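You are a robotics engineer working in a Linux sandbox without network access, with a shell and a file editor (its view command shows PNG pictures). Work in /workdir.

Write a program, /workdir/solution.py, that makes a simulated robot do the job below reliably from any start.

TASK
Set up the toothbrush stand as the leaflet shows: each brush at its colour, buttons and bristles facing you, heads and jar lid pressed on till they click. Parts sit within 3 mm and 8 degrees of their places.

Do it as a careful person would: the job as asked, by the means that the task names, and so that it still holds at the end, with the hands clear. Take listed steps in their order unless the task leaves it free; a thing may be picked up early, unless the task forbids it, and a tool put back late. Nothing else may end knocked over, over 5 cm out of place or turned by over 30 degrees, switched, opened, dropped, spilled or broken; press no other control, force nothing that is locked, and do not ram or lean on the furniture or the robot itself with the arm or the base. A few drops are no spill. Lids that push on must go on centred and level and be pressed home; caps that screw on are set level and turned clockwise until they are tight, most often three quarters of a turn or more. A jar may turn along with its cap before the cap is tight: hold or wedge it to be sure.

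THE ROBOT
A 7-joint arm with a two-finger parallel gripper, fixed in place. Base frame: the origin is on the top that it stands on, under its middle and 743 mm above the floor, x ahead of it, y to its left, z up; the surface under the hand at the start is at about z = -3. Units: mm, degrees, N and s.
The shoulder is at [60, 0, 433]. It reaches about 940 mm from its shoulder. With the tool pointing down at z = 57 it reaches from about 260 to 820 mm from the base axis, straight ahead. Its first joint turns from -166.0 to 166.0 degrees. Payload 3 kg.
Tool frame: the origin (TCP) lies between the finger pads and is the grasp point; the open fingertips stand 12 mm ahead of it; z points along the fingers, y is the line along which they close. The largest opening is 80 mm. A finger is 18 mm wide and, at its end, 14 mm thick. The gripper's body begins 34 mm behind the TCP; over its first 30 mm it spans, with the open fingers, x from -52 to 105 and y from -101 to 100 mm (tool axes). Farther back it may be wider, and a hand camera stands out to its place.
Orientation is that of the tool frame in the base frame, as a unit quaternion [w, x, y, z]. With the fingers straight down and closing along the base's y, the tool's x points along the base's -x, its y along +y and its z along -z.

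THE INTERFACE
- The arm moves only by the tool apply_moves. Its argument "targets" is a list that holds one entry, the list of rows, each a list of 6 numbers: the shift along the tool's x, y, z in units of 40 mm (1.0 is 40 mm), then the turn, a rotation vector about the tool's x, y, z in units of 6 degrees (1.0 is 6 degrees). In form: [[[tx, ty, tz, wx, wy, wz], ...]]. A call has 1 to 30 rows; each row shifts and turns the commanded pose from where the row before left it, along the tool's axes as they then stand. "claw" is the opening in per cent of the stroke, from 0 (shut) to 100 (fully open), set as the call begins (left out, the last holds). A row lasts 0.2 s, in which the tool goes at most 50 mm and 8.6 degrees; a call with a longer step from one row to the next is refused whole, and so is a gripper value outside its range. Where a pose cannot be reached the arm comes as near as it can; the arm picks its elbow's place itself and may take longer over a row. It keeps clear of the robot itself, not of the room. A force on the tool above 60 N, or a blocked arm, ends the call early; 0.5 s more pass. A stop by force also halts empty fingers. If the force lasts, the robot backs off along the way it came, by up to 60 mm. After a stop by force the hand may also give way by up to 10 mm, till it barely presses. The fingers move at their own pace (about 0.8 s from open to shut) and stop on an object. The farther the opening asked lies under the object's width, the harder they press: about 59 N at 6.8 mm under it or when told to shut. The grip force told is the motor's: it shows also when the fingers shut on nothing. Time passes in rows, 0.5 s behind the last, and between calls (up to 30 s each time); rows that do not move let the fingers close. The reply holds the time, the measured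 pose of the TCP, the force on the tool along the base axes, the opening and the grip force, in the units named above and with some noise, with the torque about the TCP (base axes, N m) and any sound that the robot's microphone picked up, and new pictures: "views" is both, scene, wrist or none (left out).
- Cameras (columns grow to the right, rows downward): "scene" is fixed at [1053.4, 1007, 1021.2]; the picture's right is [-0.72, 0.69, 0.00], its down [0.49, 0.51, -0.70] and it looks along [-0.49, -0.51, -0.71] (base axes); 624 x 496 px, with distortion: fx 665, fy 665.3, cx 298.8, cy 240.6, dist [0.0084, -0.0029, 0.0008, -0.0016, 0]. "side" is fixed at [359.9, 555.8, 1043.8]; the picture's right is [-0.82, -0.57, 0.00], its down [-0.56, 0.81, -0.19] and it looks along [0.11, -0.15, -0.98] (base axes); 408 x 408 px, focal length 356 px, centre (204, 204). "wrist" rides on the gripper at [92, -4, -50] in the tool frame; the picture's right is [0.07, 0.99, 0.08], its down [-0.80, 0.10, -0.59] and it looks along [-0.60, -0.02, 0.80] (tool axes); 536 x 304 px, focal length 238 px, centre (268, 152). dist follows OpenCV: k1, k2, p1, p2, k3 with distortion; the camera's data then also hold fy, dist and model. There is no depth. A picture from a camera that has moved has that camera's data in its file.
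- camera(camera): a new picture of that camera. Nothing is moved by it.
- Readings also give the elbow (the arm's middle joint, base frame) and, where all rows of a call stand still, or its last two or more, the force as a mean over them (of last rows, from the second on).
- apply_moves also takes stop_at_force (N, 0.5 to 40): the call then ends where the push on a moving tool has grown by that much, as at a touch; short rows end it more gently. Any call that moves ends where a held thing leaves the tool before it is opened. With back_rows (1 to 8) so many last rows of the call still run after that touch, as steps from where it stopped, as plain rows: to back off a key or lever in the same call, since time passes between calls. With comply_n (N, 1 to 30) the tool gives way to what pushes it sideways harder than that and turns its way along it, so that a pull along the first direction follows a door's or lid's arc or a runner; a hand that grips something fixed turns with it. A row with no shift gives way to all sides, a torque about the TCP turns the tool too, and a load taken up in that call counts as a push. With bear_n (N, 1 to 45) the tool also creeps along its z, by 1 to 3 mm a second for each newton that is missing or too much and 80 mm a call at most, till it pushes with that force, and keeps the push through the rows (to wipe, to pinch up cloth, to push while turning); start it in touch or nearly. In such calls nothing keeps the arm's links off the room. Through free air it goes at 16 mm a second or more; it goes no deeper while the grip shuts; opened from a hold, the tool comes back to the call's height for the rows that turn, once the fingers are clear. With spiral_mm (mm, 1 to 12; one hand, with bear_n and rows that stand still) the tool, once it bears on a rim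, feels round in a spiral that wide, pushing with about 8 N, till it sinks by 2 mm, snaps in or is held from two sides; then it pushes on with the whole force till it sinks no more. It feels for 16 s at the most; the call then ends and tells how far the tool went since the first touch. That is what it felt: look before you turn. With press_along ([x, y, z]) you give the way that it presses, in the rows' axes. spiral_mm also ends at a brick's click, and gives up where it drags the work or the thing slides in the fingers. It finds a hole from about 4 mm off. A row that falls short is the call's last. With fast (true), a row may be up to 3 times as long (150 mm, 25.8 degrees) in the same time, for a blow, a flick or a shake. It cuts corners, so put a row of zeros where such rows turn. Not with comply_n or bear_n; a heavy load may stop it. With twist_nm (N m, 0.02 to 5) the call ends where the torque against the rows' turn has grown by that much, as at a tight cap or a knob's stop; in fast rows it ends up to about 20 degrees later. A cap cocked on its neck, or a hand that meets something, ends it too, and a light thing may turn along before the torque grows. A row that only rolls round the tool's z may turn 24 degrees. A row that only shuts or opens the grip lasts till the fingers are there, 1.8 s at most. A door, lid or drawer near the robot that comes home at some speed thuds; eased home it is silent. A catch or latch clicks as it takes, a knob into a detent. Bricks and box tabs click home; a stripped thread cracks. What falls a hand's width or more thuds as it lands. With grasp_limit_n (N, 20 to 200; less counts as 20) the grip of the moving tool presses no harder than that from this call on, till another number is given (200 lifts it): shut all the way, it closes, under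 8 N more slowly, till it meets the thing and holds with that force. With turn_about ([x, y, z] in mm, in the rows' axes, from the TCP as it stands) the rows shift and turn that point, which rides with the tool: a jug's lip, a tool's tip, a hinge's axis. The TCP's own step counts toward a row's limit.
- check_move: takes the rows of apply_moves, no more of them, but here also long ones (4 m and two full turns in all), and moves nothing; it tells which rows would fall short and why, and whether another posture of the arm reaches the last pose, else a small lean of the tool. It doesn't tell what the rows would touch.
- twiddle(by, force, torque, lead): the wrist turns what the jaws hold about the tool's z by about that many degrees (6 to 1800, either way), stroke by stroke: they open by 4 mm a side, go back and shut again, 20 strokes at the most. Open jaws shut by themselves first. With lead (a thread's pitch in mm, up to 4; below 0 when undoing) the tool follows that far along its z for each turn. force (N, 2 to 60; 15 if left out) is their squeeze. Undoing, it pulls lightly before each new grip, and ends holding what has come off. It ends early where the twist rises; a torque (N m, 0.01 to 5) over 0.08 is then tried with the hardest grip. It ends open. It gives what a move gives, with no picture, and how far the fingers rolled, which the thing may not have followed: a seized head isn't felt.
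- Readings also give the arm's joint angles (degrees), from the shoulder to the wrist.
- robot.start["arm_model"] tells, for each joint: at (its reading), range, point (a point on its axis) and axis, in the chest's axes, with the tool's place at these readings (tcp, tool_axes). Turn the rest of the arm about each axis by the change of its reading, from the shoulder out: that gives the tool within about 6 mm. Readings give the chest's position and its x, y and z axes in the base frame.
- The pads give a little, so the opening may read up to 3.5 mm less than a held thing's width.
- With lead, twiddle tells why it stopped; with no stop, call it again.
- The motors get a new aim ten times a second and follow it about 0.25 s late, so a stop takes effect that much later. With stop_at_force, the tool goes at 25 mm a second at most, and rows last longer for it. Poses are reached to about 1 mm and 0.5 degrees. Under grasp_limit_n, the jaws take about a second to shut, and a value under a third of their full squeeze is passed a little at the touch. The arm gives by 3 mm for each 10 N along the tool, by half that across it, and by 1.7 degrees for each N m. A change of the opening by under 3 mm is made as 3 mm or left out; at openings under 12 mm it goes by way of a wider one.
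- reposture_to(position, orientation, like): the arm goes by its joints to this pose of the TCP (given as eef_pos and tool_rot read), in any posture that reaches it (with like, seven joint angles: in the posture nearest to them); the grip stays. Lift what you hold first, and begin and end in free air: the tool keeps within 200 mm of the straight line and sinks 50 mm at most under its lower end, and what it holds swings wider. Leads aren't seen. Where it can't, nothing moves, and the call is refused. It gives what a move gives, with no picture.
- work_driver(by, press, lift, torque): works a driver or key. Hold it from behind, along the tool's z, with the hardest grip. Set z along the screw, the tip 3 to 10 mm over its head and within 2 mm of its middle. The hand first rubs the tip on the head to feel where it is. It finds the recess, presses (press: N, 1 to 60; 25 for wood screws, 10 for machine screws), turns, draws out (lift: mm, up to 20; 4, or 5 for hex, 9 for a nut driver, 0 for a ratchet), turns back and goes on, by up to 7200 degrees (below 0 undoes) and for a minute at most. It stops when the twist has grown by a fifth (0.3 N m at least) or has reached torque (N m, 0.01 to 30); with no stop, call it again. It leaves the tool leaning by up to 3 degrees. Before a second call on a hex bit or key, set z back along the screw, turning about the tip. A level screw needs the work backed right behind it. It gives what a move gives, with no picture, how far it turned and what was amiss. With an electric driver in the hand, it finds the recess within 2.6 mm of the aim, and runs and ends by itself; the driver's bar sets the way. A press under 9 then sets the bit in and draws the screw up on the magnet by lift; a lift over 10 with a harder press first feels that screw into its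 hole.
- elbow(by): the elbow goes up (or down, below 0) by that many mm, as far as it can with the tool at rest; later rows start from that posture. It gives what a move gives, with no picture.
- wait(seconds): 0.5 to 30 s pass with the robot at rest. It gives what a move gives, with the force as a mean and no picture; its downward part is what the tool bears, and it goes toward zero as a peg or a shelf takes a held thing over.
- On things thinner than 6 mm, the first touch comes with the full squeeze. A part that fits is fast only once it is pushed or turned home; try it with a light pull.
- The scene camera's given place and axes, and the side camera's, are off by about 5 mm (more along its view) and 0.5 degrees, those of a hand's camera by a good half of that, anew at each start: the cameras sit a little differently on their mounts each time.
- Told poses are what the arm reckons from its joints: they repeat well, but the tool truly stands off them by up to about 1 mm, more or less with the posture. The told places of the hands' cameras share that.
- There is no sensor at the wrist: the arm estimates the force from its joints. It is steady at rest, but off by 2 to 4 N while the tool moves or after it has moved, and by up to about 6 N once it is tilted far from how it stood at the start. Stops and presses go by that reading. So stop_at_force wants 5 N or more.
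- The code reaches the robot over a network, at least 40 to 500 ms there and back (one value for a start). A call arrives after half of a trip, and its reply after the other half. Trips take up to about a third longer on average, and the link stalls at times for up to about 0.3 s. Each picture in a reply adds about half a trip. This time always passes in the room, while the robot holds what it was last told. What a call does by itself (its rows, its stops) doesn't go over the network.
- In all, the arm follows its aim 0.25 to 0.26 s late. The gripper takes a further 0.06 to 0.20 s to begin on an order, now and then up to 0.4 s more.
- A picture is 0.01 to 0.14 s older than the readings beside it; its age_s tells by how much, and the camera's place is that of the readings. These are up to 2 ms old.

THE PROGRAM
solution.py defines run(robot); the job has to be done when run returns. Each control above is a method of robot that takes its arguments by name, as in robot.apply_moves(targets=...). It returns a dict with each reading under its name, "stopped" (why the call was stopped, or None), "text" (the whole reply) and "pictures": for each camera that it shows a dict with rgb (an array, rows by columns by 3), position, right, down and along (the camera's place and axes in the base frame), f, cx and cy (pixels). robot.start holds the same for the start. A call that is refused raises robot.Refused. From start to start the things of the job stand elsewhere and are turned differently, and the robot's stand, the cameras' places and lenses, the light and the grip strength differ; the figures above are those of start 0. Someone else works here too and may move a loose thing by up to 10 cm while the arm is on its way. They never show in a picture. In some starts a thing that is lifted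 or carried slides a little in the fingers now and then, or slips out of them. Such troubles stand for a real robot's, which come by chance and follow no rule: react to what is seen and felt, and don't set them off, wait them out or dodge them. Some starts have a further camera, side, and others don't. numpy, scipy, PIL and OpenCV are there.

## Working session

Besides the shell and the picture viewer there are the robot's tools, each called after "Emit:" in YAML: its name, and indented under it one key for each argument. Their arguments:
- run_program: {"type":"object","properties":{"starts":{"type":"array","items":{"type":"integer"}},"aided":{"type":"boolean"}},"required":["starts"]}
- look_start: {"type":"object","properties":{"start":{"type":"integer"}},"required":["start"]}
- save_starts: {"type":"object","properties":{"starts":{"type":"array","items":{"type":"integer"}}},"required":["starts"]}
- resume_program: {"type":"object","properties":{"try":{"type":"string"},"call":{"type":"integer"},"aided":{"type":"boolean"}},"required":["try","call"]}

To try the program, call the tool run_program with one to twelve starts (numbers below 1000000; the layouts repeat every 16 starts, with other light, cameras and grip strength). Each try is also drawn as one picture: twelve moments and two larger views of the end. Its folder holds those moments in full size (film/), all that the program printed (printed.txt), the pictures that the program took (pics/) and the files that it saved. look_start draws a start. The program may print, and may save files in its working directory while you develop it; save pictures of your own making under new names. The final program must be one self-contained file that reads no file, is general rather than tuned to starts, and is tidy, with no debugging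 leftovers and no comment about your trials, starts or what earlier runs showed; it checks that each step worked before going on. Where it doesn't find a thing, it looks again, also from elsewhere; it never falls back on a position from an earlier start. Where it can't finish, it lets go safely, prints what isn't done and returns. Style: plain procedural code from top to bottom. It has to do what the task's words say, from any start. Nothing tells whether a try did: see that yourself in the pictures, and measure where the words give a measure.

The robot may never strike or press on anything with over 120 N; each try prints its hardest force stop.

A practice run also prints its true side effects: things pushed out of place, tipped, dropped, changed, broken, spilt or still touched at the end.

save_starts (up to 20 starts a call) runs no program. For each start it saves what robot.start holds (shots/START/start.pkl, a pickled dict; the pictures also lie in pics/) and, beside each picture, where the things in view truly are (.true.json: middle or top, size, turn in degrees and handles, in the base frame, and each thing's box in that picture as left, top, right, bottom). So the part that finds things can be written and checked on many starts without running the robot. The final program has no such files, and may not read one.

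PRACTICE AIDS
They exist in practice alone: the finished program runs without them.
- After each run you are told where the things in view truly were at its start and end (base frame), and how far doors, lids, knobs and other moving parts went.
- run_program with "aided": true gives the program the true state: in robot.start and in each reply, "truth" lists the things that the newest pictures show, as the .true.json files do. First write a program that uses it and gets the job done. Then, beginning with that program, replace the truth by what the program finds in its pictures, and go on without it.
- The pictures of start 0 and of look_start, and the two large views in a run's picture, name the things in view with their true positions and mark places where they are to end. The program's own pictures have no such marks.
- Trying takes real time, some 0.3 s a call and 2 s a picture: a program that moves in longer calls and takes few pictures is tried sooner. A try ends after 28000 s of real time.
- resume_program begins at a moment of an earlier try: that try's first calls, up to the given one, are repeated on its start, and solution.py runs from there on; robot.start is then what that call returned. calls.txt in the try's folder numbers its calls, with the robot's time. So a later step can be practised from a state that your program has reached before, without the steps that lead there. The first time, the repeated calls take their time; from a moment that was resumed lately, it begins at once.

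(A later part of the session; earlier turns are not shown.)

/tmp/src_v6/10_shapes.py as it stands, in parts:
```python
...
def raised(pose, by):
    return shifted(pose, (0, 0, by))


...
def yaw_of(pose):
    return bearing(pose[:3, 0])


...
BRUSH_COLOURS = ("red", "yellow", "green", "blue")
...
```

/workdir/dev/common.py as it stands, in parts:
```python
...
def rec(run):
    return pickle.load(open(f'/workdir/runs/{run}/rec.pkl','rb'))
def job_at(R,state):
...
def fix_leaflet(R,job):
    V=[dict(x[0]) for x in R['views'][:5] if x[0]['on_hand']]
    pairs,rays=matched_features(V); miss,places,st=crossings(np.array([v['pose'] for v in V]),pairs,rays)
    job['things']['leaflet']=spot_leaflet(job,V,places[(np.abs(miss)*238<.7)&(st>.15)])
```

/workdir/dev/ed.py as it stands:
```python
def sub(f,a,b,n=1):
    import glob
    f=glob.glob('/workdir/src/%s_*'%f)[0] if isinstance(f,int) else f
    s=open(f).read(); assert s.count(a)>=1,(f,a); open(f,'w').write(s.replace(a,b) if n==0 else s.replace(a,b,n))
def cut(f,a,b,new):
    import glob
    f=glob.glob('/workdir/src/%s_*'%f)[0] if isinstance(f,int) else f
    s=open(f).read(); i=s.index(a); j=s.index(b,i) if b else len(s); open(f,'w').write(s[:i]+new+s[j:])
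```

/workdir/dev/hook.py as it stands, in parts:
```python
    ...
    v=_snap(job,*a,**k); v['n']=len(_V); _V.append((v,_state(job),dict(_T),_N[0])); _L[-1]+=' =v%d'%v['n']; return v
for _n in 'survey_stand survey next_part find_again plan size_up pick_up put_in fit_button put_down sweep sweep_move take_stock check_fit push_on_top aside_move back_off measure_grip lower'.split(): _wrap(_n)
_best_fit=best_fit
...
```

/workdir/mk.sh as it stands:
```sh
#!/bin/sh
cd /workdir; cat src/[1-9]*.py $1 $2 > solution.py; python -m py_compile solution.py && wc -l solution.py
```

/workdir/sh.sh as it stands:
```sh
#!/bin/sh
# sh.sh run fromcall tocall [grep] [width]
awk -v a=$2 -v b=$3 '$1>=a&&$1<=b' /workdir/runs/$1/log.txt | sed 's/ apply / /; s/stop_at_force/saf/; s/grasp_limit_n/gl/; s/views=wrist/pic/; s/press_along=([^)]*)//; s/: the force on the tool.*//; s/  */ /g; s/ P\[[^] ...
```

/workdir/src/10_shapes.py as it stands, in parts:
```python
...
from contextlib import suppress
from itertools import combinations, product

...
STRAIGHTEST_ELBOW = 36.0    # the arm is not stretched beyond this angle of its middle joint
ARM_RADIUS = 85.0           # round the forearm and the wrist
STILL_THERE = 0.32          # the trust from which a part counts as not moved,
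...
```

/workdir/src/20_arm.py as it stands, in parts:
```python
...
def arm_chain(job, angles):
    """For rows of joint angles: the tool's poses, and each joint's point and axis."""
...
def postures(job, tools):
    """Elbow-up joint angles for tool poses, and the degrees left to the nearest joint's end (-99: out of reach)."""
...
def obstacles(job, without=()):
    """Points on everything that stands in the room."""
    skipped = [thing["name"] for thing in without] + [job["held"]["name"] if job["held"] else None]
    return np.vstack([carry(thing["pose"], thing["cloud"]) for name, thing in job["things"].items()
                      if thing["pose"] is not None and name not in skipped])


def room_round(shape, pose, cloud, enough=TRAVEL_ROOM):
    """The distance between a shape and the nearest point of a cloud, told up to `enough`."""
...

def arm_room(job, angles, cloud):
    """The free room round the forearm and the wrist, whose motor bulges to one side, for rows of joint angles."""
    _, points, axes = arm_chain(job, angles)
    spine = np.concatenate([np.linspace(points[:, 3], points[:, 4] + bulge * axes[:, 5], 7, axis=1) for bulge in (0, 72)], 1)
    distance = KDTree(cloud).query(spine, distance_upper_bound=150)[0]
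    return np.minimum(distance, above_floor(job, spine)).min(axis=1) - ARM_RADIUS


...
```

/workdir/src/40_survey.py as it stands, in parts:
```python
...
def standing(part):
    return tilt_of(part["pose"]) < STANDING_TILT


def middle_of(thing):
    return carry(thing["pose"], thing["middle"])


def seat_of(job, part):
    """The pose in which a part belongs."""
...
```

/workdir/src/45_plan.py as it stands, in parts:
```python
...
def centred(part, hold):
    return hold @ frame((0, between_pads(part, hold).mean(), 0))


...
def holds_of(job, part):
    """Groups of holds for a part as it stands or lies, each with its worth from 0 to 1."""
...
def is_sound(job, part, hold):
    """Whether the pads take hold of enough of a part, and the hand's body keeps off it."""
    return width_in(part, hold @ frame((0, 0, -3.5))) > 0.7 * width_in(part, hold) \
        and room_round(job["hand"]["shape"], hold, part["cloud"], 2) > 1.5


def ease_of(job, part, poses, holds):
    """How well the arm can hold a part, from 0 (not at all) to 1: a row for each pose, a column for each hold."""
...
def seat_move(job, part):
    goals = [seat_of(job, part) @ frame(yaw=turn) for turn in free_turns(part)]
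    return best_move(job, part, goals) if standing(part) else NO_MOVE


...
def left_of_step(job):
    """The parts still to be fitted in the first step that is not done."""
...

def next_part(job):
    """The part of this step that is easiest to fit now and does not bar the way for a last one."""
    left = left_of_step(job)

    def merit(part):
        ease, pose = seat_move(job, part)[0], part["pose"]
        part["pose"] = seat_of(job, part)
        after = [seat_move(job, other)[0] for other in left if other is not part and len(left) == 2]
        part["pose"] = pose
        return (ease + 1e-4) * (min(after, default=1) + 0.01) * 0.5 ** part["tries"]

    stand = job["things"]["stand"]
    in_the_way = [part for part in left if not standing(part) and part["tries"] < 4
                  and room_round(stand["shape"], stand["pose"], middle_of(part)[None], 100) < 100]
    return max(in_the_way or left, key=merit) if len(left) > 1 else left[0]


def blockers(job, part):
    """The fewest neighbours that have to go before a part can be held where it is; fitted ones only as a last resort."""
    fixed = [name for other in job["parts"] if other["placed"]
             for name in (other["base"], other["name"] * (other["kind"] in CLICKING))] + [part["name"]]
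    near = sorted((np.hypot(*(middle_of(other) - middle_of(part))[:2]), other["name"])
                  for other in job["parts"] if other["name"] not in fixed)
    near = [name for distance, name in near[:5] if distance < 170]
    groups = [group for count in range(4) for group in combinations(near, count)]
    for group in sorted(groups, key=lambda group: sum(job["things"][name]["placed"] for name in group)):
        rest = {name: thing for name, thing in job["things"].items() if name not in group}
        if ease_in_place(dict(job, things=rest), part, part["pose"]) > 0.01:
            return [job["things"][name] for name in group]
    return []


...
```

```bash
cd /workdir && sed -i 's/measure_grip lower/measure_grip lower lower_by_sight/' dev/hook.py && ./mk.sh dev/hook.py
```

```text
2131 solution.py
```

Emit:
run_program:
  starts: [4,7,75,76,77,78]
  aided: true

```text
start 4: the program ran to its end; ended at 775 s after 342 calls; force stops 0; side effects: none; picture: runs/030_start4/film.png
truly, at the start (base frame, mm): toothbrush stand middle [329.0, 354.0, 13.0], turned 134.0 degrees; white brush rail middle [265.0, 626.0, 12.0], turned 61.0 degrees; red toothbrush handle middle [591.0, 89.0, 70.0], turned 124.0 degrees; red toothbrush head middle [686.0, 101.0, 39.0], turned 162.0 degrees; yellow toothbrush handle middle [558.0, 132.0, 70.0], turned 21.0 degrees; yellow toothbrush head middle [619.0, 163.0, 39.0], turned 125.0 degrees; green toothbrush handle middle [624.0, 45.0, 70.0], turned 29.0 degrees; green toothbrush head middle [627.0, 113.0, 39.0], turned 131.0 degrees; blue toothbrush handle middle [525.0, 176.0, 70.0], turned -177.0 degrees; blue toothbrush head middle [589.0, 209.0, 39.0], turned 120.0 degrees; teal rinsing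 cup middle [109.0, 639.0, 39.0], turned 73.0 degrees; pink toothpaste tube middle [193.0, 604.0, 57.0], turned -146.0 degrees; orange sand timer middle [144.0, 705.0, 38.0], turned -34.0 degrees; white floss pick jar middle [221.0, 701.0, 24.0], turned 173.0 degrees; bamboo jar lid middle [177.0, 752.0, 12.0], turned 141.0 degrees; toothbrush board middle [597.0, 128.0, 4.0], turned 127.0 degrees
truly, at the end (base frame, mm): toothbrush stand middle [329.0, 355.0, 13.0], turned 134.0 degrees; white brush rail middle [304.0, 331.0, 18.0], turned 134.0 degrees; red toothbrush handle middle [361.0, 268.0, 78.0], turned 134.0 degrees; red toothbrush head middle [363.0, 269.0, 164.0], turned 134.0 degrees; yellow toothbrush handle middle [322.0, 309.0, 78.0], turned 133.0 degrees; yellow toothbrush head middle [323.0, 311.0, 164.0], turned 134.0 degrees; green toothbrush handle middle [282.0, 350.0, 78.0], turned 136.0 degrees; green toothbrush head middle [284.0, 351.0, 164.0], turned 133.0 degrees; blue toothbrush handle middle [244.0, 389.0, 78.0], turned 136.0 degrees; blue toothbrush head middle [245.0, 391.0, 164.0], turned 134.0 degrees; teal rinsing cup middle [414.0, 313.0, 46.0], turned 47.0 degrees; pink toothpaste tube middle [367.0, 359.0, 63.0], turned -46.0 degrees; orange sand timer middle [331.0, 398.0, 45.0], turned 26.0 degrees; white floss pick jar middle [289.0, 441.0, 30.0], turned -84.0 degrees; bamboo jar lid middle [289.0, 441.0, 52.0], turned -57.0 degrees; brush stand leaflet middle [140.0, 194.0, 126.0], turned 129.0 degrees
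The stand is set up.
WORST xy,z,yaw,tilt [1.4 1.1 2.  0. ]
calls 342 pics 77 cpu 102

start 7: the program ran to its end; ended at 915 s after 365 calls; force stops 0; side effects: none; picture: runs/030_start7/film.png
truly, at the start (base frame, mm): toothbrush stand middle [466.0, 294.0, 17.0], turned 121.0 degrees; white brush rail middle [267.0, 476.0, 16.0], turned 35.0 degrees; red toothbrush handle middle [568.0, 117.0, 75.0], turned -47.0 degrees; red toothbrush head middle [648.0, 106.0, 43.0], turned 94.0 degrees; yellow toothbrush handle middle [601.0, 75.0, 75.0], turned -69.0 degrees; yellow toothbrush head middle [734.0, 40.0, 43.0], turned 120.0 degrees; green toothbrush handle middle [668.0, -10.0, 75.0], turned 116.0 degrees; green toothbrush head middle [610.0, 152.0, 43.0], turned 123.0 degrees; blue toothbrush handle middle [635.0, 32.0, 75.0], turned -101.0 degrees; blue toothbrush head middle [689.0, 105.0, 43.0], turned 124.0 degrees; teal rinsing cup middle [167.0, 587.0, 43.0], turned -117.0 degrees; pink toothpaste tube middle [201.0, 525.0, 61.0], turned -113.0 degrees; orange sand timer middle [242.0, 629.0, 42.0], turned -166.0 degrees; white floss pick jar middle [250.0, 560.0, 28.0], turned -74.0 degrees; bamboo jar lid middle [289.0, 653.0, 16.0], turned -175.0 degrees; brush stand leaflet middle [319.0, 66.0, 132.0], turned 127.0 degrees
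truly, at the end (base frame, mm): toothbrush stand middle [466.0, 294.0, 17.0], turned 121.0 degrees; white brush rail middle [437.0, 277.0, 23.0], turned 120.0 degrees; red toothbrush handle middle [476.0, 204.0, 82.0], turned 122.0 degrees; red toothbrush head middle [478.0, 205.0, 167.0], turned 119.0 degrees; yellow toothbrush handle middle [449.0, 252.0, 82.0], turned 119.0 degrees; yellow toothbrush head middle [450.0, 253.0, 167.0], turned 120.0 degrees; green toothbrush handle middle [420.0, 300.0, 82.0], turned 120.0 degrees; green toothbrush head middle [422.0, 301.0, 167.0], turned 121.0 degrees; blue toothbrush handle middle [392.0, 348.0, 82.0], turned 123.0 degrees; blue toothbrush head middle [394.0, 349.0, 167.0], turned 121.0 degrees; teal rinsing cup middle [538.0, 234.0, 50.0], turned 174.0 degrees; pink toothpaste tube middle [505.0, 290.0, 68.0], turned -60.0 degrees; orange sand timer middle [478.0, 335.0, 49.0], turned -162.0 degrees; white floss pick jar middle [447.0, 386.0, 35.0], turned -4.0 degrees; bamboo jar lid middle [447.0, 386.0, 57.0], turned 153.0 degrees; brush stand leaflet middle [319.0, 66.0, 132.0], turned 127.0 degrees
Setback: the fingers missed the lid
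The stand is set up.
WORST xy,z,yaw,tilt [1.1 1.4 2.  0. ]
calls 365 pics 83 cpu 141

start 75: the program ran to its end; ended at 809 s after 364 calls; force stops 0; side effects: none; picture: runs/030_start75/film.png
truly, at the start (base frame, mm): toothbrush stand middle [483.0, 176.0, 15.0], turned 146.0 degrees; white brush rail middle [371.0, 399.0, 14.0], turned 61.0 degrees; red toothbrush handle middle [805.0, 1.0, 73.0], turned 46.0 degrees; red toothbrush head middle [776.0, 108.0, 41.0], turned 134.0 degrees; yellow toothbrush handle middle [759.0, 31.0, 73.0], turned -57.0 degrees; yellow toothbrush head middle [729.0, 120.0, 41.0], turned 158.0 degrees; green toothbrush handle middle [714.0, 61.0, 73.0], turned 135.0 degrees; green toothbrush head middle [827.0, 49.0, 41.0], turned 133.0 degrees; blue toothbrush handle middle [669.0, 90.0, 73.0], turned 61.0 degrees; blue toothbrush head middle [701.0, 133.0, 41.0], turned 123.0 degrees; teal rinsing cup middle [206.0, 408.0, 41.0], turned -158.0 degrees; pink toothpaste tube middle [277.0, 376.0, 59.0], turned 169.0 degrees; orange sand timer middle [253.0, 504.0, 40.0], turned 138.0 degrees; white floss pick jar middle [289.0, 437.0, 26.0], turned 48.0 degrees; bamboo jar lid middle [316.0, 534.0, 14.0], turned -68.0 degrees; brush stand leaflet middle [366.0, 1.0, 129.0], turned 149.0 degrees
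truly, at the end (base frame, mm): toothbrush stand middle [483.0, 176.0, 15.0], turned 146.0 degrees; white brush rail middle [464.0, 148.0, 21.0], turned 146.0 degrees; red toothbrush handle middle [533.0, 99.0, 80.0], turned 144.0 degrees; red toothbrush head middle [534.0, 101.0, 166.0], turned 146.0 degrees; yellow toothbrush handle middle [487.0, 130.0, 80.0], turned 146.0 degrees; yellow toothbrush head middle [488.0, 132.0, 166.0], turned 147.0 degrees; green toothbrush handle middle [438.0, 161.0, 80.0], turned 145.0 degrees; green toothbrush head middle [440.0, 162.0, 166.0], turned 146.0 degrees; blue toothbrush handle middle [393.0, 192.0, 80.0], turned 144.0 degrees; blue toothbrush head middle [394.0, 194.0, 166.0], turned 145.0 degrees; teal rinsing cup middle [575.0, 152.0, 48.0], turned -11.0 degrees; pink toothpaste tube middle [520.0, 188.0, 66.0], turned 141.0 degrees; orange sand timer middle [475.0, 218.0, 47.0], turned -121.0 degrees; white floss pick jar middle [427.0, 251.0, 33.0], turned 98.0 degrees; bamboo jar lid middle [427.0, 251.0, 54.0], turned -48.0 degrees; brush stand leaflet middle [366.0, 1.0, 129.0], turned 149.0 degrees
Setback: the jar slipped out of the fingers
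The stand is set up.
WORST xy,z,yaw,tilt [1.3 0.5 5.  0. ]
calls 364 pics 80 cpu 114

start 76: the program ran to its end; ended at 849 s after 341 calls; force stops 0; side effects: none; picture: runs/030_start76/film.png
truly, at the start (base frame, mm): toothbrush stand middle [482.0, 161.0, 17.0], turned 118.0 degrees; white brush rail middle [392.0, 479.0, 16.0], turned 51.0 degrees; red toothbrush handle middle [650.0, -92.0, 75.0], turned 11.0 degrees; red toothbrush head middle [699.0, -80.0, 44.0], turned 121.0 degrees; yellow toothbrush handle middle [678.0, -138.0, 75.0], turned -83.0 degrees; yellow toothbrush head middle [647.0, 51.0, 44.0], turned 128.0 degrees; green toothbrush handle middle [592.0, 1.0, 75.0], turned 137.0 degrees; green toothbrush head middle [733.0, -93.0, 44.0], turned 133.0 degrees; blue toothbrush handle middle [605.0, -70.0, 75.0], turned 42.0 degrees; blue toothbrush head middle [670.0, 3.0, 44.0], turned 142.0 degrees; teal rinsing cup middle [244.0, 518.0, 43.0], turned 176.0 degrees; pink toothpaste tube middle [302.0, 465.0, 61.0], turned -174.0 degrees; orange sand timer middle [312.0, 573.0, 42.0], turned -82.0 degrees; white floss pick jar middle [353.0, 549.0, 28.0], turned 67.0 degrees; bamboo jar lid middle [384.0, 619.0, 16.0], turned -149.0 degrees; brush stand leaflet middle [213.0, 169.0, 131.0], turned 127.0 degrees
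truly, at the end (base frame, mm): toothbrush stand middle [482.0, 161.0, 17.0], turned 118.0 degrees; white brush rail middle [451.0, 146.0, 23.0], turned 118.0 degrees; red toothbrush handle middle [489.0, 71.0, 83.0], turned 115.0 degrees; red toothbrush head middle [491.0, 72.0, 169.0], turned 116.0 degrees; yellow toothbrush handle middle [463.0, 119.0, 83.0], turned 116.0 degrees; yellow toothbrush head middle [465.0, 120.0, 169.0], turned 118.0 degrees; green toothbrush handle middle [437.0, 169.0, 83.0], turned 118.0 degrees; green toothbrush head middle [438.0, 170.0, 169.0], turned 117.0 degrees; blue toothbrush handle middle [409.0, 219.0, 83.0], turned 120.0 degrees; blue toothbrush head middle [411.0, 220.0, 170.0], turned 117.0 degrees; teal rinsing cup middle [552.0, 97.0, 51.0], turned 75.0 degrees; pink toothpaste tube middle [519.0, 155.0, 68.0], turned -62.0 degrees; orange sand timer middle [495.0, 203.0, 49.0], turned -34.0 degrees; white floss pick jar middle [468.0, 255.0, 35.0], turned 145.0 degrees; bamboo jar lid middle [468.0, 255.0, 57.0], turned -31.0 degrees; brush stand leaflet middle [213.0, 169.0, 131.0], turned 127.0 degrees
The stand is set up.
WORST xy,z,yaw,tilt [1.8 1.2 3.  0. ]
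calls 341 pics 74 cpu 104

start 77: the program ran to its end; ended at 809 s after 389 calls; force stops 0; side effects: none; picture: runs/030_start77/film.png
truly, at the start (base frame, mm): toothbrush stand middle [491.0, 290.0, 13.0], turned 103.0 degrees; white brush rail middle [302.0, 506.0, 10.0], turned -83.0 degrees; red toothbrush handle middle [837.0, 132.0, 72.0], turned -98.0 degrees; red toothbrush head middle [724.0, 274.0, 40.0], turned 174.0 degrees; yellow toothbrush handle middle [744.0, 193.0, 72.0], turned 35.0 degrees; yellow toothbrush head middle [766.0, 235.0, 40.0], turned 140.0 degrees; green toothbrush handle middle [790.0, 163.0, 72.0], turned -20.0 degrees; green toothbrush head middle [810.0, 222.0, 40.0], turned 159.0 degrees; blue toothbrush handle middle [697.0, 224.0, 72.0], turned -22.0 degrees; blue toothbrush head middle [882.0, 204.0, 40.0], turned 168.0 degrees; teal rinsing cup middle [182.0, 446.0, 39.0], turned -125.0 degrees; pink toothpaste tube middle [250.0, 457.0, 57.0], turned -12.0 degrees; orange sand timer middle [144.0, 485.0, 37.0], turned -50.0 degrees; white floss pick jar middle [209.0, 524.0, 23.0], turned -65.0 degrees; bamboo jar lid middle [166.0, 590.0, 10.0], turned -169.0 degrees; brush stand leaflet middle [366.0, 74.0, 126.0], turned 144.0 degrees
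truly, at the end (base frame, mm): toothbrush stand middle [491.0, 291.0, 13.0], turned 103.0 degrees; white brush rail middle [457.0, 283.0, 18.0], turned 103.0 degrees; red toothbrush handle middle [473.0, 198.0, 79.0], turned 103.0 degrees; red toothbrush head middle [475.0, 199.0, 168.0], turned 103.0 degrees; yellow toothbrush handle middle [461.0, 254.0, 79.0], turned 104.0 degrees; yellow toothbrush head middle [463.0, 254.0, 168.0], turned 102.0 degrees; green toothbrush handle middle [447.0, 312.0, 79.0], turned 103.0 degrees; green toothbrush head middle [449.0, 312.0, 168.0], turned 102.0 degrees; blue toothbrush handle middle [434.0, 367.0, 79.0], turned 104.0 degrees; blue toothbrush head middle [436.0, 367.0, 168.0], turned 103.0 degrees; teal rinsing cup middle [543.0, 209.0, 47.0], turned -162.0 degrees; pink toothpaste tube middle [527.0, 275.0, 65.0], turned -77.0 degrees; orange sand timer middle [516.0, 328.0, 45.0], turned -42.0 degrees; white floss pick jar middle [502.0, 387.0, 31.0], turned -29.0 degrees; bamboo jar lid middle [502.0, 387.0, 53.0], turned -106.0 degrees; brush stand leaflet middle [366.0, 74.0, 126.0], turned 144.0 degrees
The stand is set up.
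WORST xy,z,yaw,tilt [1.6 1.7 1.  0. ] rail [0.7 1.7 0.  0. ] cup [0.6 1.7 0.  0. ] tube [0.3 1.7 0.  0. ] timer [1.1 1.7 0.  0. ] jar [0.8 1.7 0.  0. ]
calls 389 pics 78 cpu 90

start 78: the program ran to its end; ended at 821 s after 347 calls; force stops 0; side effects: none; picture: runs/030_start78/film.png
truly, at the start (base frame, mm): toothbrush stand middle [472.0, 322.0, 13.0], turned 168.0 degrees; white brush rail middle [268.0, 405.0, 12.0], turned 69.0 degrees; red toothbrush handle middle [731.0, 256.0, 71.0], turned -29.0 degrees; red toothbrush head middle [776.0, 310.0, 39.0], turned 162.0 degrees; yellow toothbrush handle middle [839.0, 238.0, 71.0], turned 115.0 degrees; yellow toothbrush head middle [714.0, 330.0, 39.0], turned 152.0 degrees; green toothbrush handle middle [678.0, 265.0, 71.0], turned 122.0 degrees; green toothbrush head middle [752.0, 332.0, 39.0], turned 176.0 degrees; blue toothbrush handle middle [785.0, 247.0, 71.0], turned 166.0 degrees; blue toothbrush head middle [851.0, 319.0, 39.0], turned 177.0 degrees; teal rinsing cup middle [113.0, 420.0, 40.0], turned -2.0 degrees; pink toothpaste tube middle [200.0, 412.0, 57.0], turned 167.0 degrees; orange sand timer middle [153.0, 502.0, 38.0], turned 73.0 degrees; white floss pick jar middle [216.0, 467.0, 24.0], turned 164.0 degrees; bamboo jar lid middle [194.0, 524.0, 12.0], turned 38.0 degrees; brush stand leaflet middle [402.0, 73.0, 127.0], turned 162.0 degrees
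truly, at the end (base frame, mm): toothbrush stand middle [472.0, 323.0, 13.0], turned 168.0 degrees; white brush rail middle [465.0, 289.0, 19.0], turned 168.0 degrees; red toothbrush handle middle [547.0, 270.0, 78.0], turned 167.0 degrees; red toothbrush head middle [548.0, 272.0, 164.0], turned 168.0 degrees; yellow toothbrush handle middle [493.0, 281.0, 78.0], turned 169.0 degrees; yellow toothbrush head middle [493.0, 283.0, 164.0], turned 167.0 degrees; green toothbrush handle middle [438.0, 292.0, 78.0], turned 168.0 degrees; green toothbrush head middle [438.0, 294.0, 164.0], turned 169.0 degrees; blue toothbrush handle middle [382.0, 304.0, 78.0], turned 168.0 degrees; blue toothbrush head middle [851.0, 319.0, 39.0], turned 177.0 degrees; teal rinsing cup middle [113.0, 420.0, 40.0], turned -2.0 degrees; pink toothpaste tube middle [200.0, 412.0, 57.0], turned 167.0 degrees; orange sand timer middle [153.0, 502.0, 38.0], turned 73.0 degrees; white floss pick jar middle [216.0, 467.0, 24.0], turned 164.0 degrees; bamboo jar lid middle [194.0, 524.0, 12.0], turned 38.0 degrees; toothbrush board middle [763.0, 279.0, 5.0], turned 171.0 degrees
Setback: there is no room to grip the blue head
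Setback: there is no room to grip the blue head
Setback: there is no room to grip the blue head
Setback: there is no room to grip the blue head
Setback: there is no room to grip the blue head
Setback: there is no room to grip the blue head
Setback: there is no room to grip the blue head
Setback: there is no room to grip the blue head
Setback: there is no room to grip the blue head
Setback: there is no room to grip the blue head
Setback: there is no room to grip the blue head
Setback: there is no room to grip the blue head
Not fitted: blue head, cup, tube, timer, jar, lid
WORST xy,z,yaw,tilt [468.7 123.9   9.    1. ] blue head [468.7 123.9   9.    0. ] cup [460.5   4.8   0.    0. ] tube [307.8   4.8   1.    0. ] timer [328.8   4.8   0.    0. ] jar [199.7   4.8   0.    0. ] lid [61.1 33.6  0.   0. ]
calls 347 pics 98 cpu 124
```

```bash
cd /workdir; ./sh.sh 030_start78 150 260 'plan |!!' 170 | head -8; ./sh.sh 030_start7 300 365 'lid|saf=7|gl=200' 150 | head -24; cat > /tmp/a.py <<'EOF'
exec(open('/workdir/dev/common.py').read())
R=rec('030_start78'); s=[x for x in R['states'] if x[0]=='plan' and x[1]=='blue head'][0][3]
job=job_at(R,s); p=job['things']['blue head']; print(job['missed'],job['table'],job['shoulder'])
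for worth,holds in holds_of(job,p):
    H=np.array([centred(p,h) for h in holds]); T=p['pose']@H; a,sp=postures(job,T)
    if sp.max()>-50: print(round(worth,2),[is_sound(job,p,h) for h in holds],sp.round(1),arm_room(job,a,obstacles(job,[p])).round(),ease_of(job,p,[p['pose'],seat_of(job,p)],H).ravel())
EOF
python /tmp/a.py | sed 's/np.//g'
```

```text
 163 plan green head P[751.3 330.9 3.7 y174.7 t0.0] -> (fit green head T[-0.0 -3.7 55.2 s180.0 l0.0] P[437.2 291.9 127.9 y168.2 t0.0]) TRUE[752 332 4 y176 t0]
 186 plan yellow head P[712.5 328.2 3.7 y151.1 t0.0] -> (fit yellow head T[0.0 -3.7 55.2 s0.0 l0.0] P[492.3 280.6 128.2 y168.2 t0.0]) TRUE[714 330 4 y152 t0]
 208 plan red head P[775.3 307.9 4.1 y162.0 t0.0] -> (fit red head T[-0.0 0.0 62.0 s90.0 l0.0] P[547.3 269.0 127.8 y168.2 t0.0]) TRUE[776 310 4 y162 t0]
 230 plan blue head P[850.8 317.3 4.1 y177.4 t0.0]
 230 !! Trouble('there is no room to grip the blue head')
 241 plan blue head P[850.5 317.0 3.8 y177.2 t0.2]
 241 !! Trouble('there is no room to grip the blue head')
 251 plan blue head P[850.8 317.2 3.8 y177.1 t0.2]
 302 fit lid (v67) P[288.7 652.1 8.1 y-0.0 t0.0] -> P[288.3 652.6 8.1 y-0.0 t0.0] 0.55 TRUE[289 653 9 y-175 t0]
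 302 again lid (v67) -> (0.57 P[288.3 652.6 8.1 y-0.0 t0.0]) TRUE[289 653 9 y-175 t0]
 306 . n6 saf=7 p[241. 627.9 73.5] F[-0.1 -1.4 0.2] gap44.1 g0 
 319 next_part -> lid
 319 size_up lid P[288.7 652.1 8.1 y-0.0 t0.0]
 321 fit lid (v71) P[288.7 652.1 8.1 y-0.0 t0.0] -> P[288.1 652.2 8.1 y-0.0 t0.0] 0.70 TRUE[289 653 9 y-175 t0]
 321 plan lid P[288.1 652.2 8.1 y-0.0 t0.0] -> (fit lid T[-0.0 0.0 18.7 s40.0 l20.0] P[446.7 384.6 47.7 y30.5 t0.0]) TRUE[289 653 9 y-175 t0]
 321 pick_up lid T[-0.0 0.0 18.7 s40.0 l20.0] v71 P[288.1 652.2 8.1 y-0.0 t0.0]
 323 fit lid (v72) P[288.1 652.2 8.1 y-0.0 t0.0] -> P[288.4 653.1 8.1 y-0.0 t0.0] 0.89 TRUE[289 653 9 y-175 t0]
 323 fit lid (v71 v72) P[288.4 653.1 8.1 y-0.0 t0.0] -> P[288.2 652.8 7.9 y-0.0 t0.2] 0.77 TRUE[289 653 9 y-175 t0]
 325 . n5 saf=7 p[288.5 652.8 26.9] F[-0.2 -1.1 0.6] gap59.5 g0 
 326 . n3 claw=0.00 gl=200 p[288.6 652. 26.7] F[-0.5 -0.8 0.8] gap0.0 g20 
 327 !! Trouble('the fingers missed the lid')
 335 again lid (v73 v74 v75) -> (0.08 P[286.7 654.3 7.7 y-0.0 t0.5]) TRUE[243 570 9 y-176 t0]
 335 search lid 3 views (280) -> (0.75 P[242.5 569.4 8.5 y-0.1 t0.0]) TRUE[243 570 9 y-176 t0]
 335 search lid 3 views (280 True) -> (0.74 P[242.6 569.4 8.6 y-0.0 t1.0]) TRUE[243 570 9 y-176 t0]
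 335 next_part -> lid
 335 size_up lid P[242.5 569.4 8.5 y-0.1 t0.0]
 338 fit lid (v76) P[242.5 569.4 8.5 y-0.1 t0.0] -> P[242.7 569.5 8.5 y-0.1 t0.0] 0.67 TRUE[243 570 9 y-176 t0]
 338 plan lid P[242.7 569.5 8.5 y-0.1 t0.0] -> (fit lid T[-0.0 -0.0 18.7 s100.0 l20.0] P[446.7 384.6 47.7 y-29.5 t0.0]) TRUE[243 570 9 y-176 t0]
 338 pick_up lid T[-0.0 -0.0 18.7 s100.0 l20.0] v76 P[242.7 569.5 8.5 y-0.1 t0.0]
 341 fit lid (v77) P[242.7 569.5 8.5 y-0.1 t0.0] -> P[242.5 570.5 8.4 y-0.1 t0.0] 0.89 TRUE[243 570 9 y-176 t0]
 341 fit lid (v76 v77) P[242.5 570.5 8.4 y-0.1 t0.0] -> P[242.7 569.8 8.0 y-0.1 t0.2] 0.82 TRUE[243 570 9 y-176 t0]
 343 . n5 saf=7 p[242.4 569.2 26.8] F[ 0.7 -1.2 -0.1] gap59.8 g0 
[] -5.493722808471947 [ 60.   -0.1 433. ]
0.57 [True_, True_, True_, True_] [-99.  -99.   -3.5 -99. ] [-299.  -82.  -29.  -38.] [0.   0.   0.   0.   0.97 0.97 0.88 0.  ]
0.57 [True_, True_, True_, True_] [ -3.2 -99.  -99.  -99. ] [ -29.  -48. -300.  -82.] [0.   0.   0.   0.   0.09 0.76 0.   0.97]
0.56 [True_, True_, True_, True_] [-99.  -99.    3.2 -99. ] [-306. -139.  -51.  -45.] [0.   0.   0.   0.   0.   0.95 0.95 0.79]
0.53 [True_, True_, True_, True_] [-99.  -99.    6.1 -99. ] [-300. -135.  -46.   23.] [0.   0.   0.   0.   0.   0.95 0.95 0.77]
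0.5 [True_, True_, True_, True_] [-99.  -99.    8.8 -99. ] [-294. -130.  -43.  -37.] [0.   0.   0.   0.   0.43 0.95 0.95 0.75]
0.56 [True_, True_, True_, True_] [  3.3 -99.  -99.  -99. ] [ -51.   17. -305. -138.] [0.   0.   0.   0.   0.   0.79 0.   0.95]
0.53 [True_, True_, True_, True_] [  6.2 -99.  -99.  -99. ] [ -46.  -27. -299. -134.] [0.   0.   0.   0.   0.   0.77 0.   0.95]
0.5 [True_, True_, True_, True_] [  8.9 -99.  -99.  -99. ] [ -43.  -44. -293. -129.] [0.   0.   0.   0.   0.   0.76 0.   0.95]
0.47 [True_, True_, True_, True_] [-99.  -99.    8.5 -99. ] [-306. -206.  -54.  -29.] [0.   0.   0.   0.   0.   0.94 0.94 0.94]
0.45 [True_, True_, True_, True_] [-99.  -99.   10.8 -99. ] [-305. -203.  -54.   15.] [0.   0.   0.   0.   0.   0.94 0.94 0.94]
0.42 [True_, True_, True_, True_] [-99.  -99.   13.1 -99. ] [-305. -199.  -54.  -32.] [0.   0.   0.   0.   0.   0.94 0.94 0.94]
0.38 [True_, True_, True_, True_] [-99.  -99.    8.4 -99. ] [-310. -210.  -50.  -24.] [0.   0.   0.   0.   0.   0.91 0.91 0.91]
0.35 [True_, True_, True_, True_] [-99.  -99.    9.6 -99. ] [-304. -207.  -51.  -33.] [0.   0.   0.   0.   0.   0.91 0.91 0.91]
0.33 [True_, True_, True_, True_] [-99. -99.  11. -99.] [-297. -204.  -53.   -4.] [0.   0.   0.   0.   0.   0.91 0.91 0.91]
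```

```bash
cd /workdir && cat > /tmp/e9.py <<'EOF'
exec(open('dev/ed.py').read())
cut(20,'def arm_room(','    distance = KDTree(cloud).query(spine','''def arm_room(job, angles, cloud):
    """The free room round the elbow, the forearm and the wrist's motor at its side, for rows of joint angles."""
    _, points, axes = arm_chain(job, angles)
    elbow, forearm, wrist = points[:, 3], points[:, 4] - 265 * axes[:, 4], points[:, 4]
    ends = elbow - 60 * axes[:, 3], elbow + 60 * axes[:, 3], wrist, wrist + 85 * axes[:, 5]
    spine = np.concatenate([np.linspace(forearm, end, 6, axis=1) for end in ends], axis=1)
''')
sub(10,'ARM_RADIUS = 85.0           # round the forearm and the wrist','ARM_RADIUS = 75.0           # round the elbow, the forearm and the wrist')
sub(10,'from itertools','from functools import cache\nfrom itertools')
cut(45,'def next_part(','def blockers','''def next_part(job):
    """The part that begins the easiest order for this step; but first any that has fallen at the stand."""
    left, stand = left_of_step(job), job["things"]["stand"]
    names = frozenset(part["name"] for part in left)

    @cache
    def effort(first, loose):
        fitted = {part["name"]: dict(part, pose=seat_of(job, part)) for part in left if part["name"] not in loose}
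        ease = seat_move(dict(job, things=job["things"] | fitted), job["things"][first])[0]
        return 1 / (ease + 0.01) + 0.9 * min((effort(name, loose - {first}) for name in loose - {first}), default=0)

    in_the_way = [part for part in left if not standing(part) and part["tries"] < 4
                  and room_round(stand["shape"], stand["pose"], middle_of(part)[None], 100) < 100]
    return min(in_the_way or left, key=lambda part: effort(part["name"], names) * 1.3 ** part["tries"])


''')
EOF
python /tmp/e9.py; python /tmp/a.py | sed 's/np.//g; s/\[True_, True_, True_, True_\]//' | head -9; ls -d runs/0[123]*_* | sed 's/runs.//' | awk -F'_start' '$1>=14&&($1<22||$1>29){l[$2%16]=l[$2%16]" "$0} END{for(k=0;k<16;k++)print k,l[k]}' | sed 's/_start/_/g'
```

```text
[] -5.493722808471947 [ 60.   -0.1 433. ]
0.57  [-99.  -99.   -3.5 -99. ] [-289.  -72.   -2.  -46.] [0.   0.   0.   0.   0.97 0.97 0.88 0.  ]
0.57  [ -3.2 -99.  -99.  -99. ] [  -2.  -56. -290.  -72.] [0.   0.   0.   0.   0.09 0.76 0.   0.97]
0.56  [-99.  -99.    3.2 -99. ] [-296. -135.  -33.  -66.] [0.   0.   0.   0.   0.   0.95 0.95 0.79]
0.53  [-99.  -99.    6.1 -99. ] [-290. -131.  -25.   -1.] [0.   0.   0.   0.   0.   0.95 0.95 0.77]
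0.5  [-99.  -99.    8.8 -99. ] [-284. -126.  -19.  -58.] [0.   0.   0.   0.   0.43 0.95 0.95 0.75]
0.56  [  3.3 -99.  -99.  -99. ] [ -33.   -8. -295. -135.] [0.   0.   0.   0.   0.   0.79 0.   0.95]
0.53  [  6.2 -99.  -99.  -99. ] [ -25.  -50. -289. -130.] [0.   0.   0.   0.   0.   0.77 0.   0.95]
0.5  [  8.9 -99.  -99.  -99. ] [ -20.  -62. -283. -125.] [0.   0.   0.   0.   0.   0.76 0.   0.95]
0  016_32 018_48 021_64
1  016_33 017_33 021_65
2  015_2 019_50 021_66
3  016_35 017_35 018_51 020_35
4  016_36 019_52 030_4
5  015_5 019_53 021_69
6  014_6 017_38 018_54
7  015_7 019_55 021_71 030_7
8  016_40 019_56
9  017_41 018_57
10  019_58 021_74
11  015_11 019_59 030_75
12  016_44 019_60 030_76
13  015_13 017_45 019_61 021_61 030_77
14  015_14 019_62 030_78
15  014_15 019_63 021_63
```

```bash
cd /workdir && cat > dev/t_order.py <<'EOF'
exec(open('/workdir/dev/common.py').read())
RUNS='018_48 021_65 019_50 018_51 030_4 019_53 018_54 030_7 019_56 018_57 019_58 030_75 030_76 030_77 030_78 019_63'.split()
dz=float(sys.argv[1])
for k,r in enumerate(RUNS):
    if len(sys.argv)>2 and str(k) not in sys.argv[2:]: continue
    R=rec(r.replace('_','_start')); job=job_at(R,[x for x in R['states'] if x[0]=='plan'][0][3]); job.update(squash=0,missed=[])
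    if r<'019': fix_leaflet(R,job)
    d=dz-3-job['table']
    for n,t in job['things'].items():
        if n!='robot' and t['pose'] is not None: t['pose']=raised(t['pose'],d)
    job['floor']=job['floor']+d; job['table']+=d
    out=[]; t0=time.time()
    while left_of_step(job):
        p=next_part(job); e=seat_move(job,p)[0]; out.append('%s%02d'%(p['colour'][0] if p['colour'] in BRUSH_COLOURS else p['name'][:2],min(e*100,99)))
        p['pose']=seat_of(job,p); p['placed']=True
    print(k,' '.join(out),'%.0fs'%(time.time()-t0),flush=True)
EOF
(python dev/t_order.py -10 > /tmp/o1 & python dev/t_order.py 10 > /tmp/o2; wait; paste /tmp/o1 /tmp/o2)
```

```text
Still running in the background as job /tmp/bash_jobs.1000/f2980c3a04d2 (pid 9502).
```

```bash
cat /tmp/bash_jobs.1000/f2980c3a04d2/stdout; tail -3 /tmp/bash_jobs.1000/f2980c3a04d2/stderr
```

```text
0 ra52 y99 g99 r99 b84 g99 b93 r64 y99 tu50 cu74 ja76 ti33 li59 59s	0 ra52 y99 g99 r99 b84 g99 b99 y99 r74 cu79 tu39 ja76 ti41 li59 51s
1 ra25 b99 y99 g99 r72 b79 y07 g99 r99 cu79 tu31 ja76 ti41 li58 65s	1 ra25 b99 y99 g99 r73 g99 b84 y39 r99 cu79 tu31 ja76 ti41 li58 65s
2 ra49 r99 g99 y99 b99 b99 r99 y99 g99 cu86 tu84 ja67 ti57 li61 39s	2 ra49 r99 g99 y99 b99 b99 r99 y99 g99 cu86 tu84 ja67 ti57 li61 39s
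3 ra32 g99 y99 r99 b84 y99 g79 b52 r99 tu66 cu79 ja52 ti41 li48 66s	3 ra32 g99 y99 r99 b84 y99 r99 g84 b58 tu66 cu79 ja52 ti41 li46 66s
4 ra42 r99 g99 b99 y99 b99 g99 r99 y99 cu84 tu84 ja68 ti48 li50 41s	4 ra42 r99 g99 b99 y99 b99 g99 r99 y99 cu85 tu84 ja68 ti48 li51 40s
5 ra25 y99 b99 g99 r99 g99 b99 r99 y99 cu86 tu86 ja68 ti53 li56 43s	5 ra25 y99 b99 g99 r99 g99 b99 r99 y99 cu86 tu86 ja68 ti53 li56 42s
6 ra48 y99 g99 r99 b99 g99 y99 b99 r84 tu27 cu79 ja76 ti41 li59 49s	6 ra48 y99 g99 r99 b99 g99 y99 b99 r86 tu26 cu63 ja76 ti41 li59 52s
7 ra22 g99 b99 y99 r99 y99 b99 g99 r99 cu86 tu84 ti43 ja68 li42 44s	7 ra22 g99 b99 y99 r99 y99 b99 g99 r99 cu86 tu84 ja68 ti43 li42 43s
8 ra39 r99 g99 b99 y99 b99 g99 y99 r99 cu86 tu86 ja68 ti53 li58 40s	8 ra39 r99 g99 b99 y99 b99 g99 y99 r99 cu86 tu86 ja68 ti53 li58 41s
9 ra38 b99 g99 r99 y99 b99 y99 g99 r99 cu84 tu78 ja62 ti51 li41 44s	9 ra38 b99 g99 r99 y99 b99 y99 g99 r99 cu84 tu78 ja68 ti51 li41 43s
10 ra26 g99 y99 b99 r86 y99 b99 g41 r70 cu84 tu27 ja72 ti41 li62 71s	10 ra26 g99 y99 b99 r86 y99 b99 g41 r72 cu84 tu26 ja73 ti41 li63 71s
11 ra26 r99 g99 b99 y99 g99 r99 y99 b99 cu84 tu72 ja59 ti41 li40 47s	11 ra26 r99 g99 b99 y99 g99 r99 y99 b99 cu84 tu72 ja61 ti41 li33 46s
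12 ra27 g99 r99 y99 b99 r99 g99 y99 b99 cu86 tu84 ja68 ti47 li43 39s	12 ra27 g99 r99 y99 b99 r99 g99 y99 b99 cu86 tu84 ja68 ti47 li43 38s
13 ra34 g99 b99 r86 y99 y99 r99 g86 b38 tu86 cu80 ja68 ti53 li60 64s	13 ra34 y99 r99 g99 b99 y99 r99 g94 b54 tu86 cu83 ja68 ti53 li60 52s
14 ra12 r99 b99 g99 y84 g99 y99 b08 r88 cu84 tu51 ja64 ti41 li51 63s	14 ra12 r99 b99 g99 y86 g99 y99 r99 b16 cu84 tu50 ja64 ti41 li51 62s
15 ra15 r99 y99 g99 b84 y99 g21 b99 r68 cu84 tu31 ja76 ti41 li59 62s	15 ra15 r99 y99 g99 b84 y99 g29 b99 r72 cu84 tu31 ja76 ti41 li59 62s
```

```bash
cd /workdir && cat > /tmp/a.py <<'EOF'
exec(open('/workdir/dev/common.py').read())
for r,n in (('030_start78','blue head'),('021_start65','yellow head'),('019_start63','green head')):
    R=rec(r); job=job_at(R,[x for x in R['states'] if x[0]=='plan'][0][3]); job.update(squash=0,missed=[])
    d=-13-job['table']
    for k,t in job['things'].items():
        if k!='robot' and t['pose'] is not None: t['pose']=raised(t['pose'],d)
    job['floor']=job['floor']+d; job['table']+=d
    for p in job['parts'][:5]: p['pose']=seat_of(job,p)
    p=job['things'][n]; print(r,p['pose'][:3,3],yaw_of(p['pose'])); cl=obstacles(job,[p])
    for worth,holds in holds_of(job,p):
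        H=np.array([centred(p,h) for h in holds]); T=p['pose']@H; a,sp=postures(job,T); k=sp.argmax()
        if sp[k]>0:
            _,P,A=arm_chain(job,a[k:k+1]); P,A=P[0],A[0]; L=(cl-P[4])@np.array([A[4],A[5],np.cross(A[4],A[5])]).T
            if k<2: print(round(worth,2),k,sp[k].round(1),arm_room(job,a,cl)[k].round(),L[np.linalg.norm(L,axis=1).argmin()].round(),round(room_round(job['hand']['shape'],T[k],cl)),a[k].round(),ease_of(job,p,[p['pose'],seat_of(job,p)],H)[:,k])
EOF
python /tmp/a.py; grep -h "plan blue head" runs/019_start62/log.txt runs/015_start14/log.txt | cut -c1-150
```

```text
030_start78 [850.74 317.03  -3.38] 178.69717815975406
0.56 0 0.4 5.0 [112.  74. -32.] -13 [ 27.  91. -12.  36. -15.  23.  44.] [0. 0.]
0.53 0 4.0 11.0 [-64. 101. -79.] -13 [ 28.  88. -12.  40. -15.  22.  44.] [0. 0.]
0.5 0 7.1 18.0 [-58. 104. -85.] -12 [ 28.  86. -13.  43. -15.  21.  44.] [0. 0.]
021_start65 [744.53 512.39  -3.87] -142.64108034226717
0.57 0 2.0 22.0 [-14.  93. -96.] -16 [37. 87.  0. 38.  0. 27. -1.] [0.   0.76]
0.56 0 5.3 -14.0 [-18.  94. -59.] -19 [37. 89.  0. 41.  0. 15. -1.] [0.   0.08]
0.53 0 8.2 -10.0 [-13.  93. -64.] -19 [37. 87.  0. 44.  0. 14. -1.] [0.   0.52]
0.5 0 11.0 -5.0 [ -7.  93. -70.] -19 [37. 85.  0. 47.  0. 13. -1.] [0.   0.64]
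019_start63 [875.16 245.33  -3.16] 167.2998441951782
0.53 0 1.2 35.0 [ -93.   91. -101.] -2 [ 23.  89. -13.  37. -18.  27.  53.] [0. 0.]
0.5 0 5.0 41.0 [ -86.   95. -108.] -1 [ 24.  86. -14.  41. -18.  26.  53.] [0. 0.]
 196 plan blue head P[851.6 317.6 4.5 y179.5 t0.0] -> (blue head T[-0.0 -4.1 69.8 s180.0 l35.0] P[381.6 304.5 128.1 y168.2 t0.0] True) P[851.6 317.6 4
 298 plan blue head P[850.6 316.6 5.0 y175.3 t0.0] -> (blue head T[-0.0 -4.1 69.8 s180.0 l35.0] P[382.0 302.4 128.9 y168.4 t0.0] True) P[850.6 316.6 5
```

```bash
cd /workdir && ./mk.sh dev/hook.py
```

```text
2133 solution.py
```

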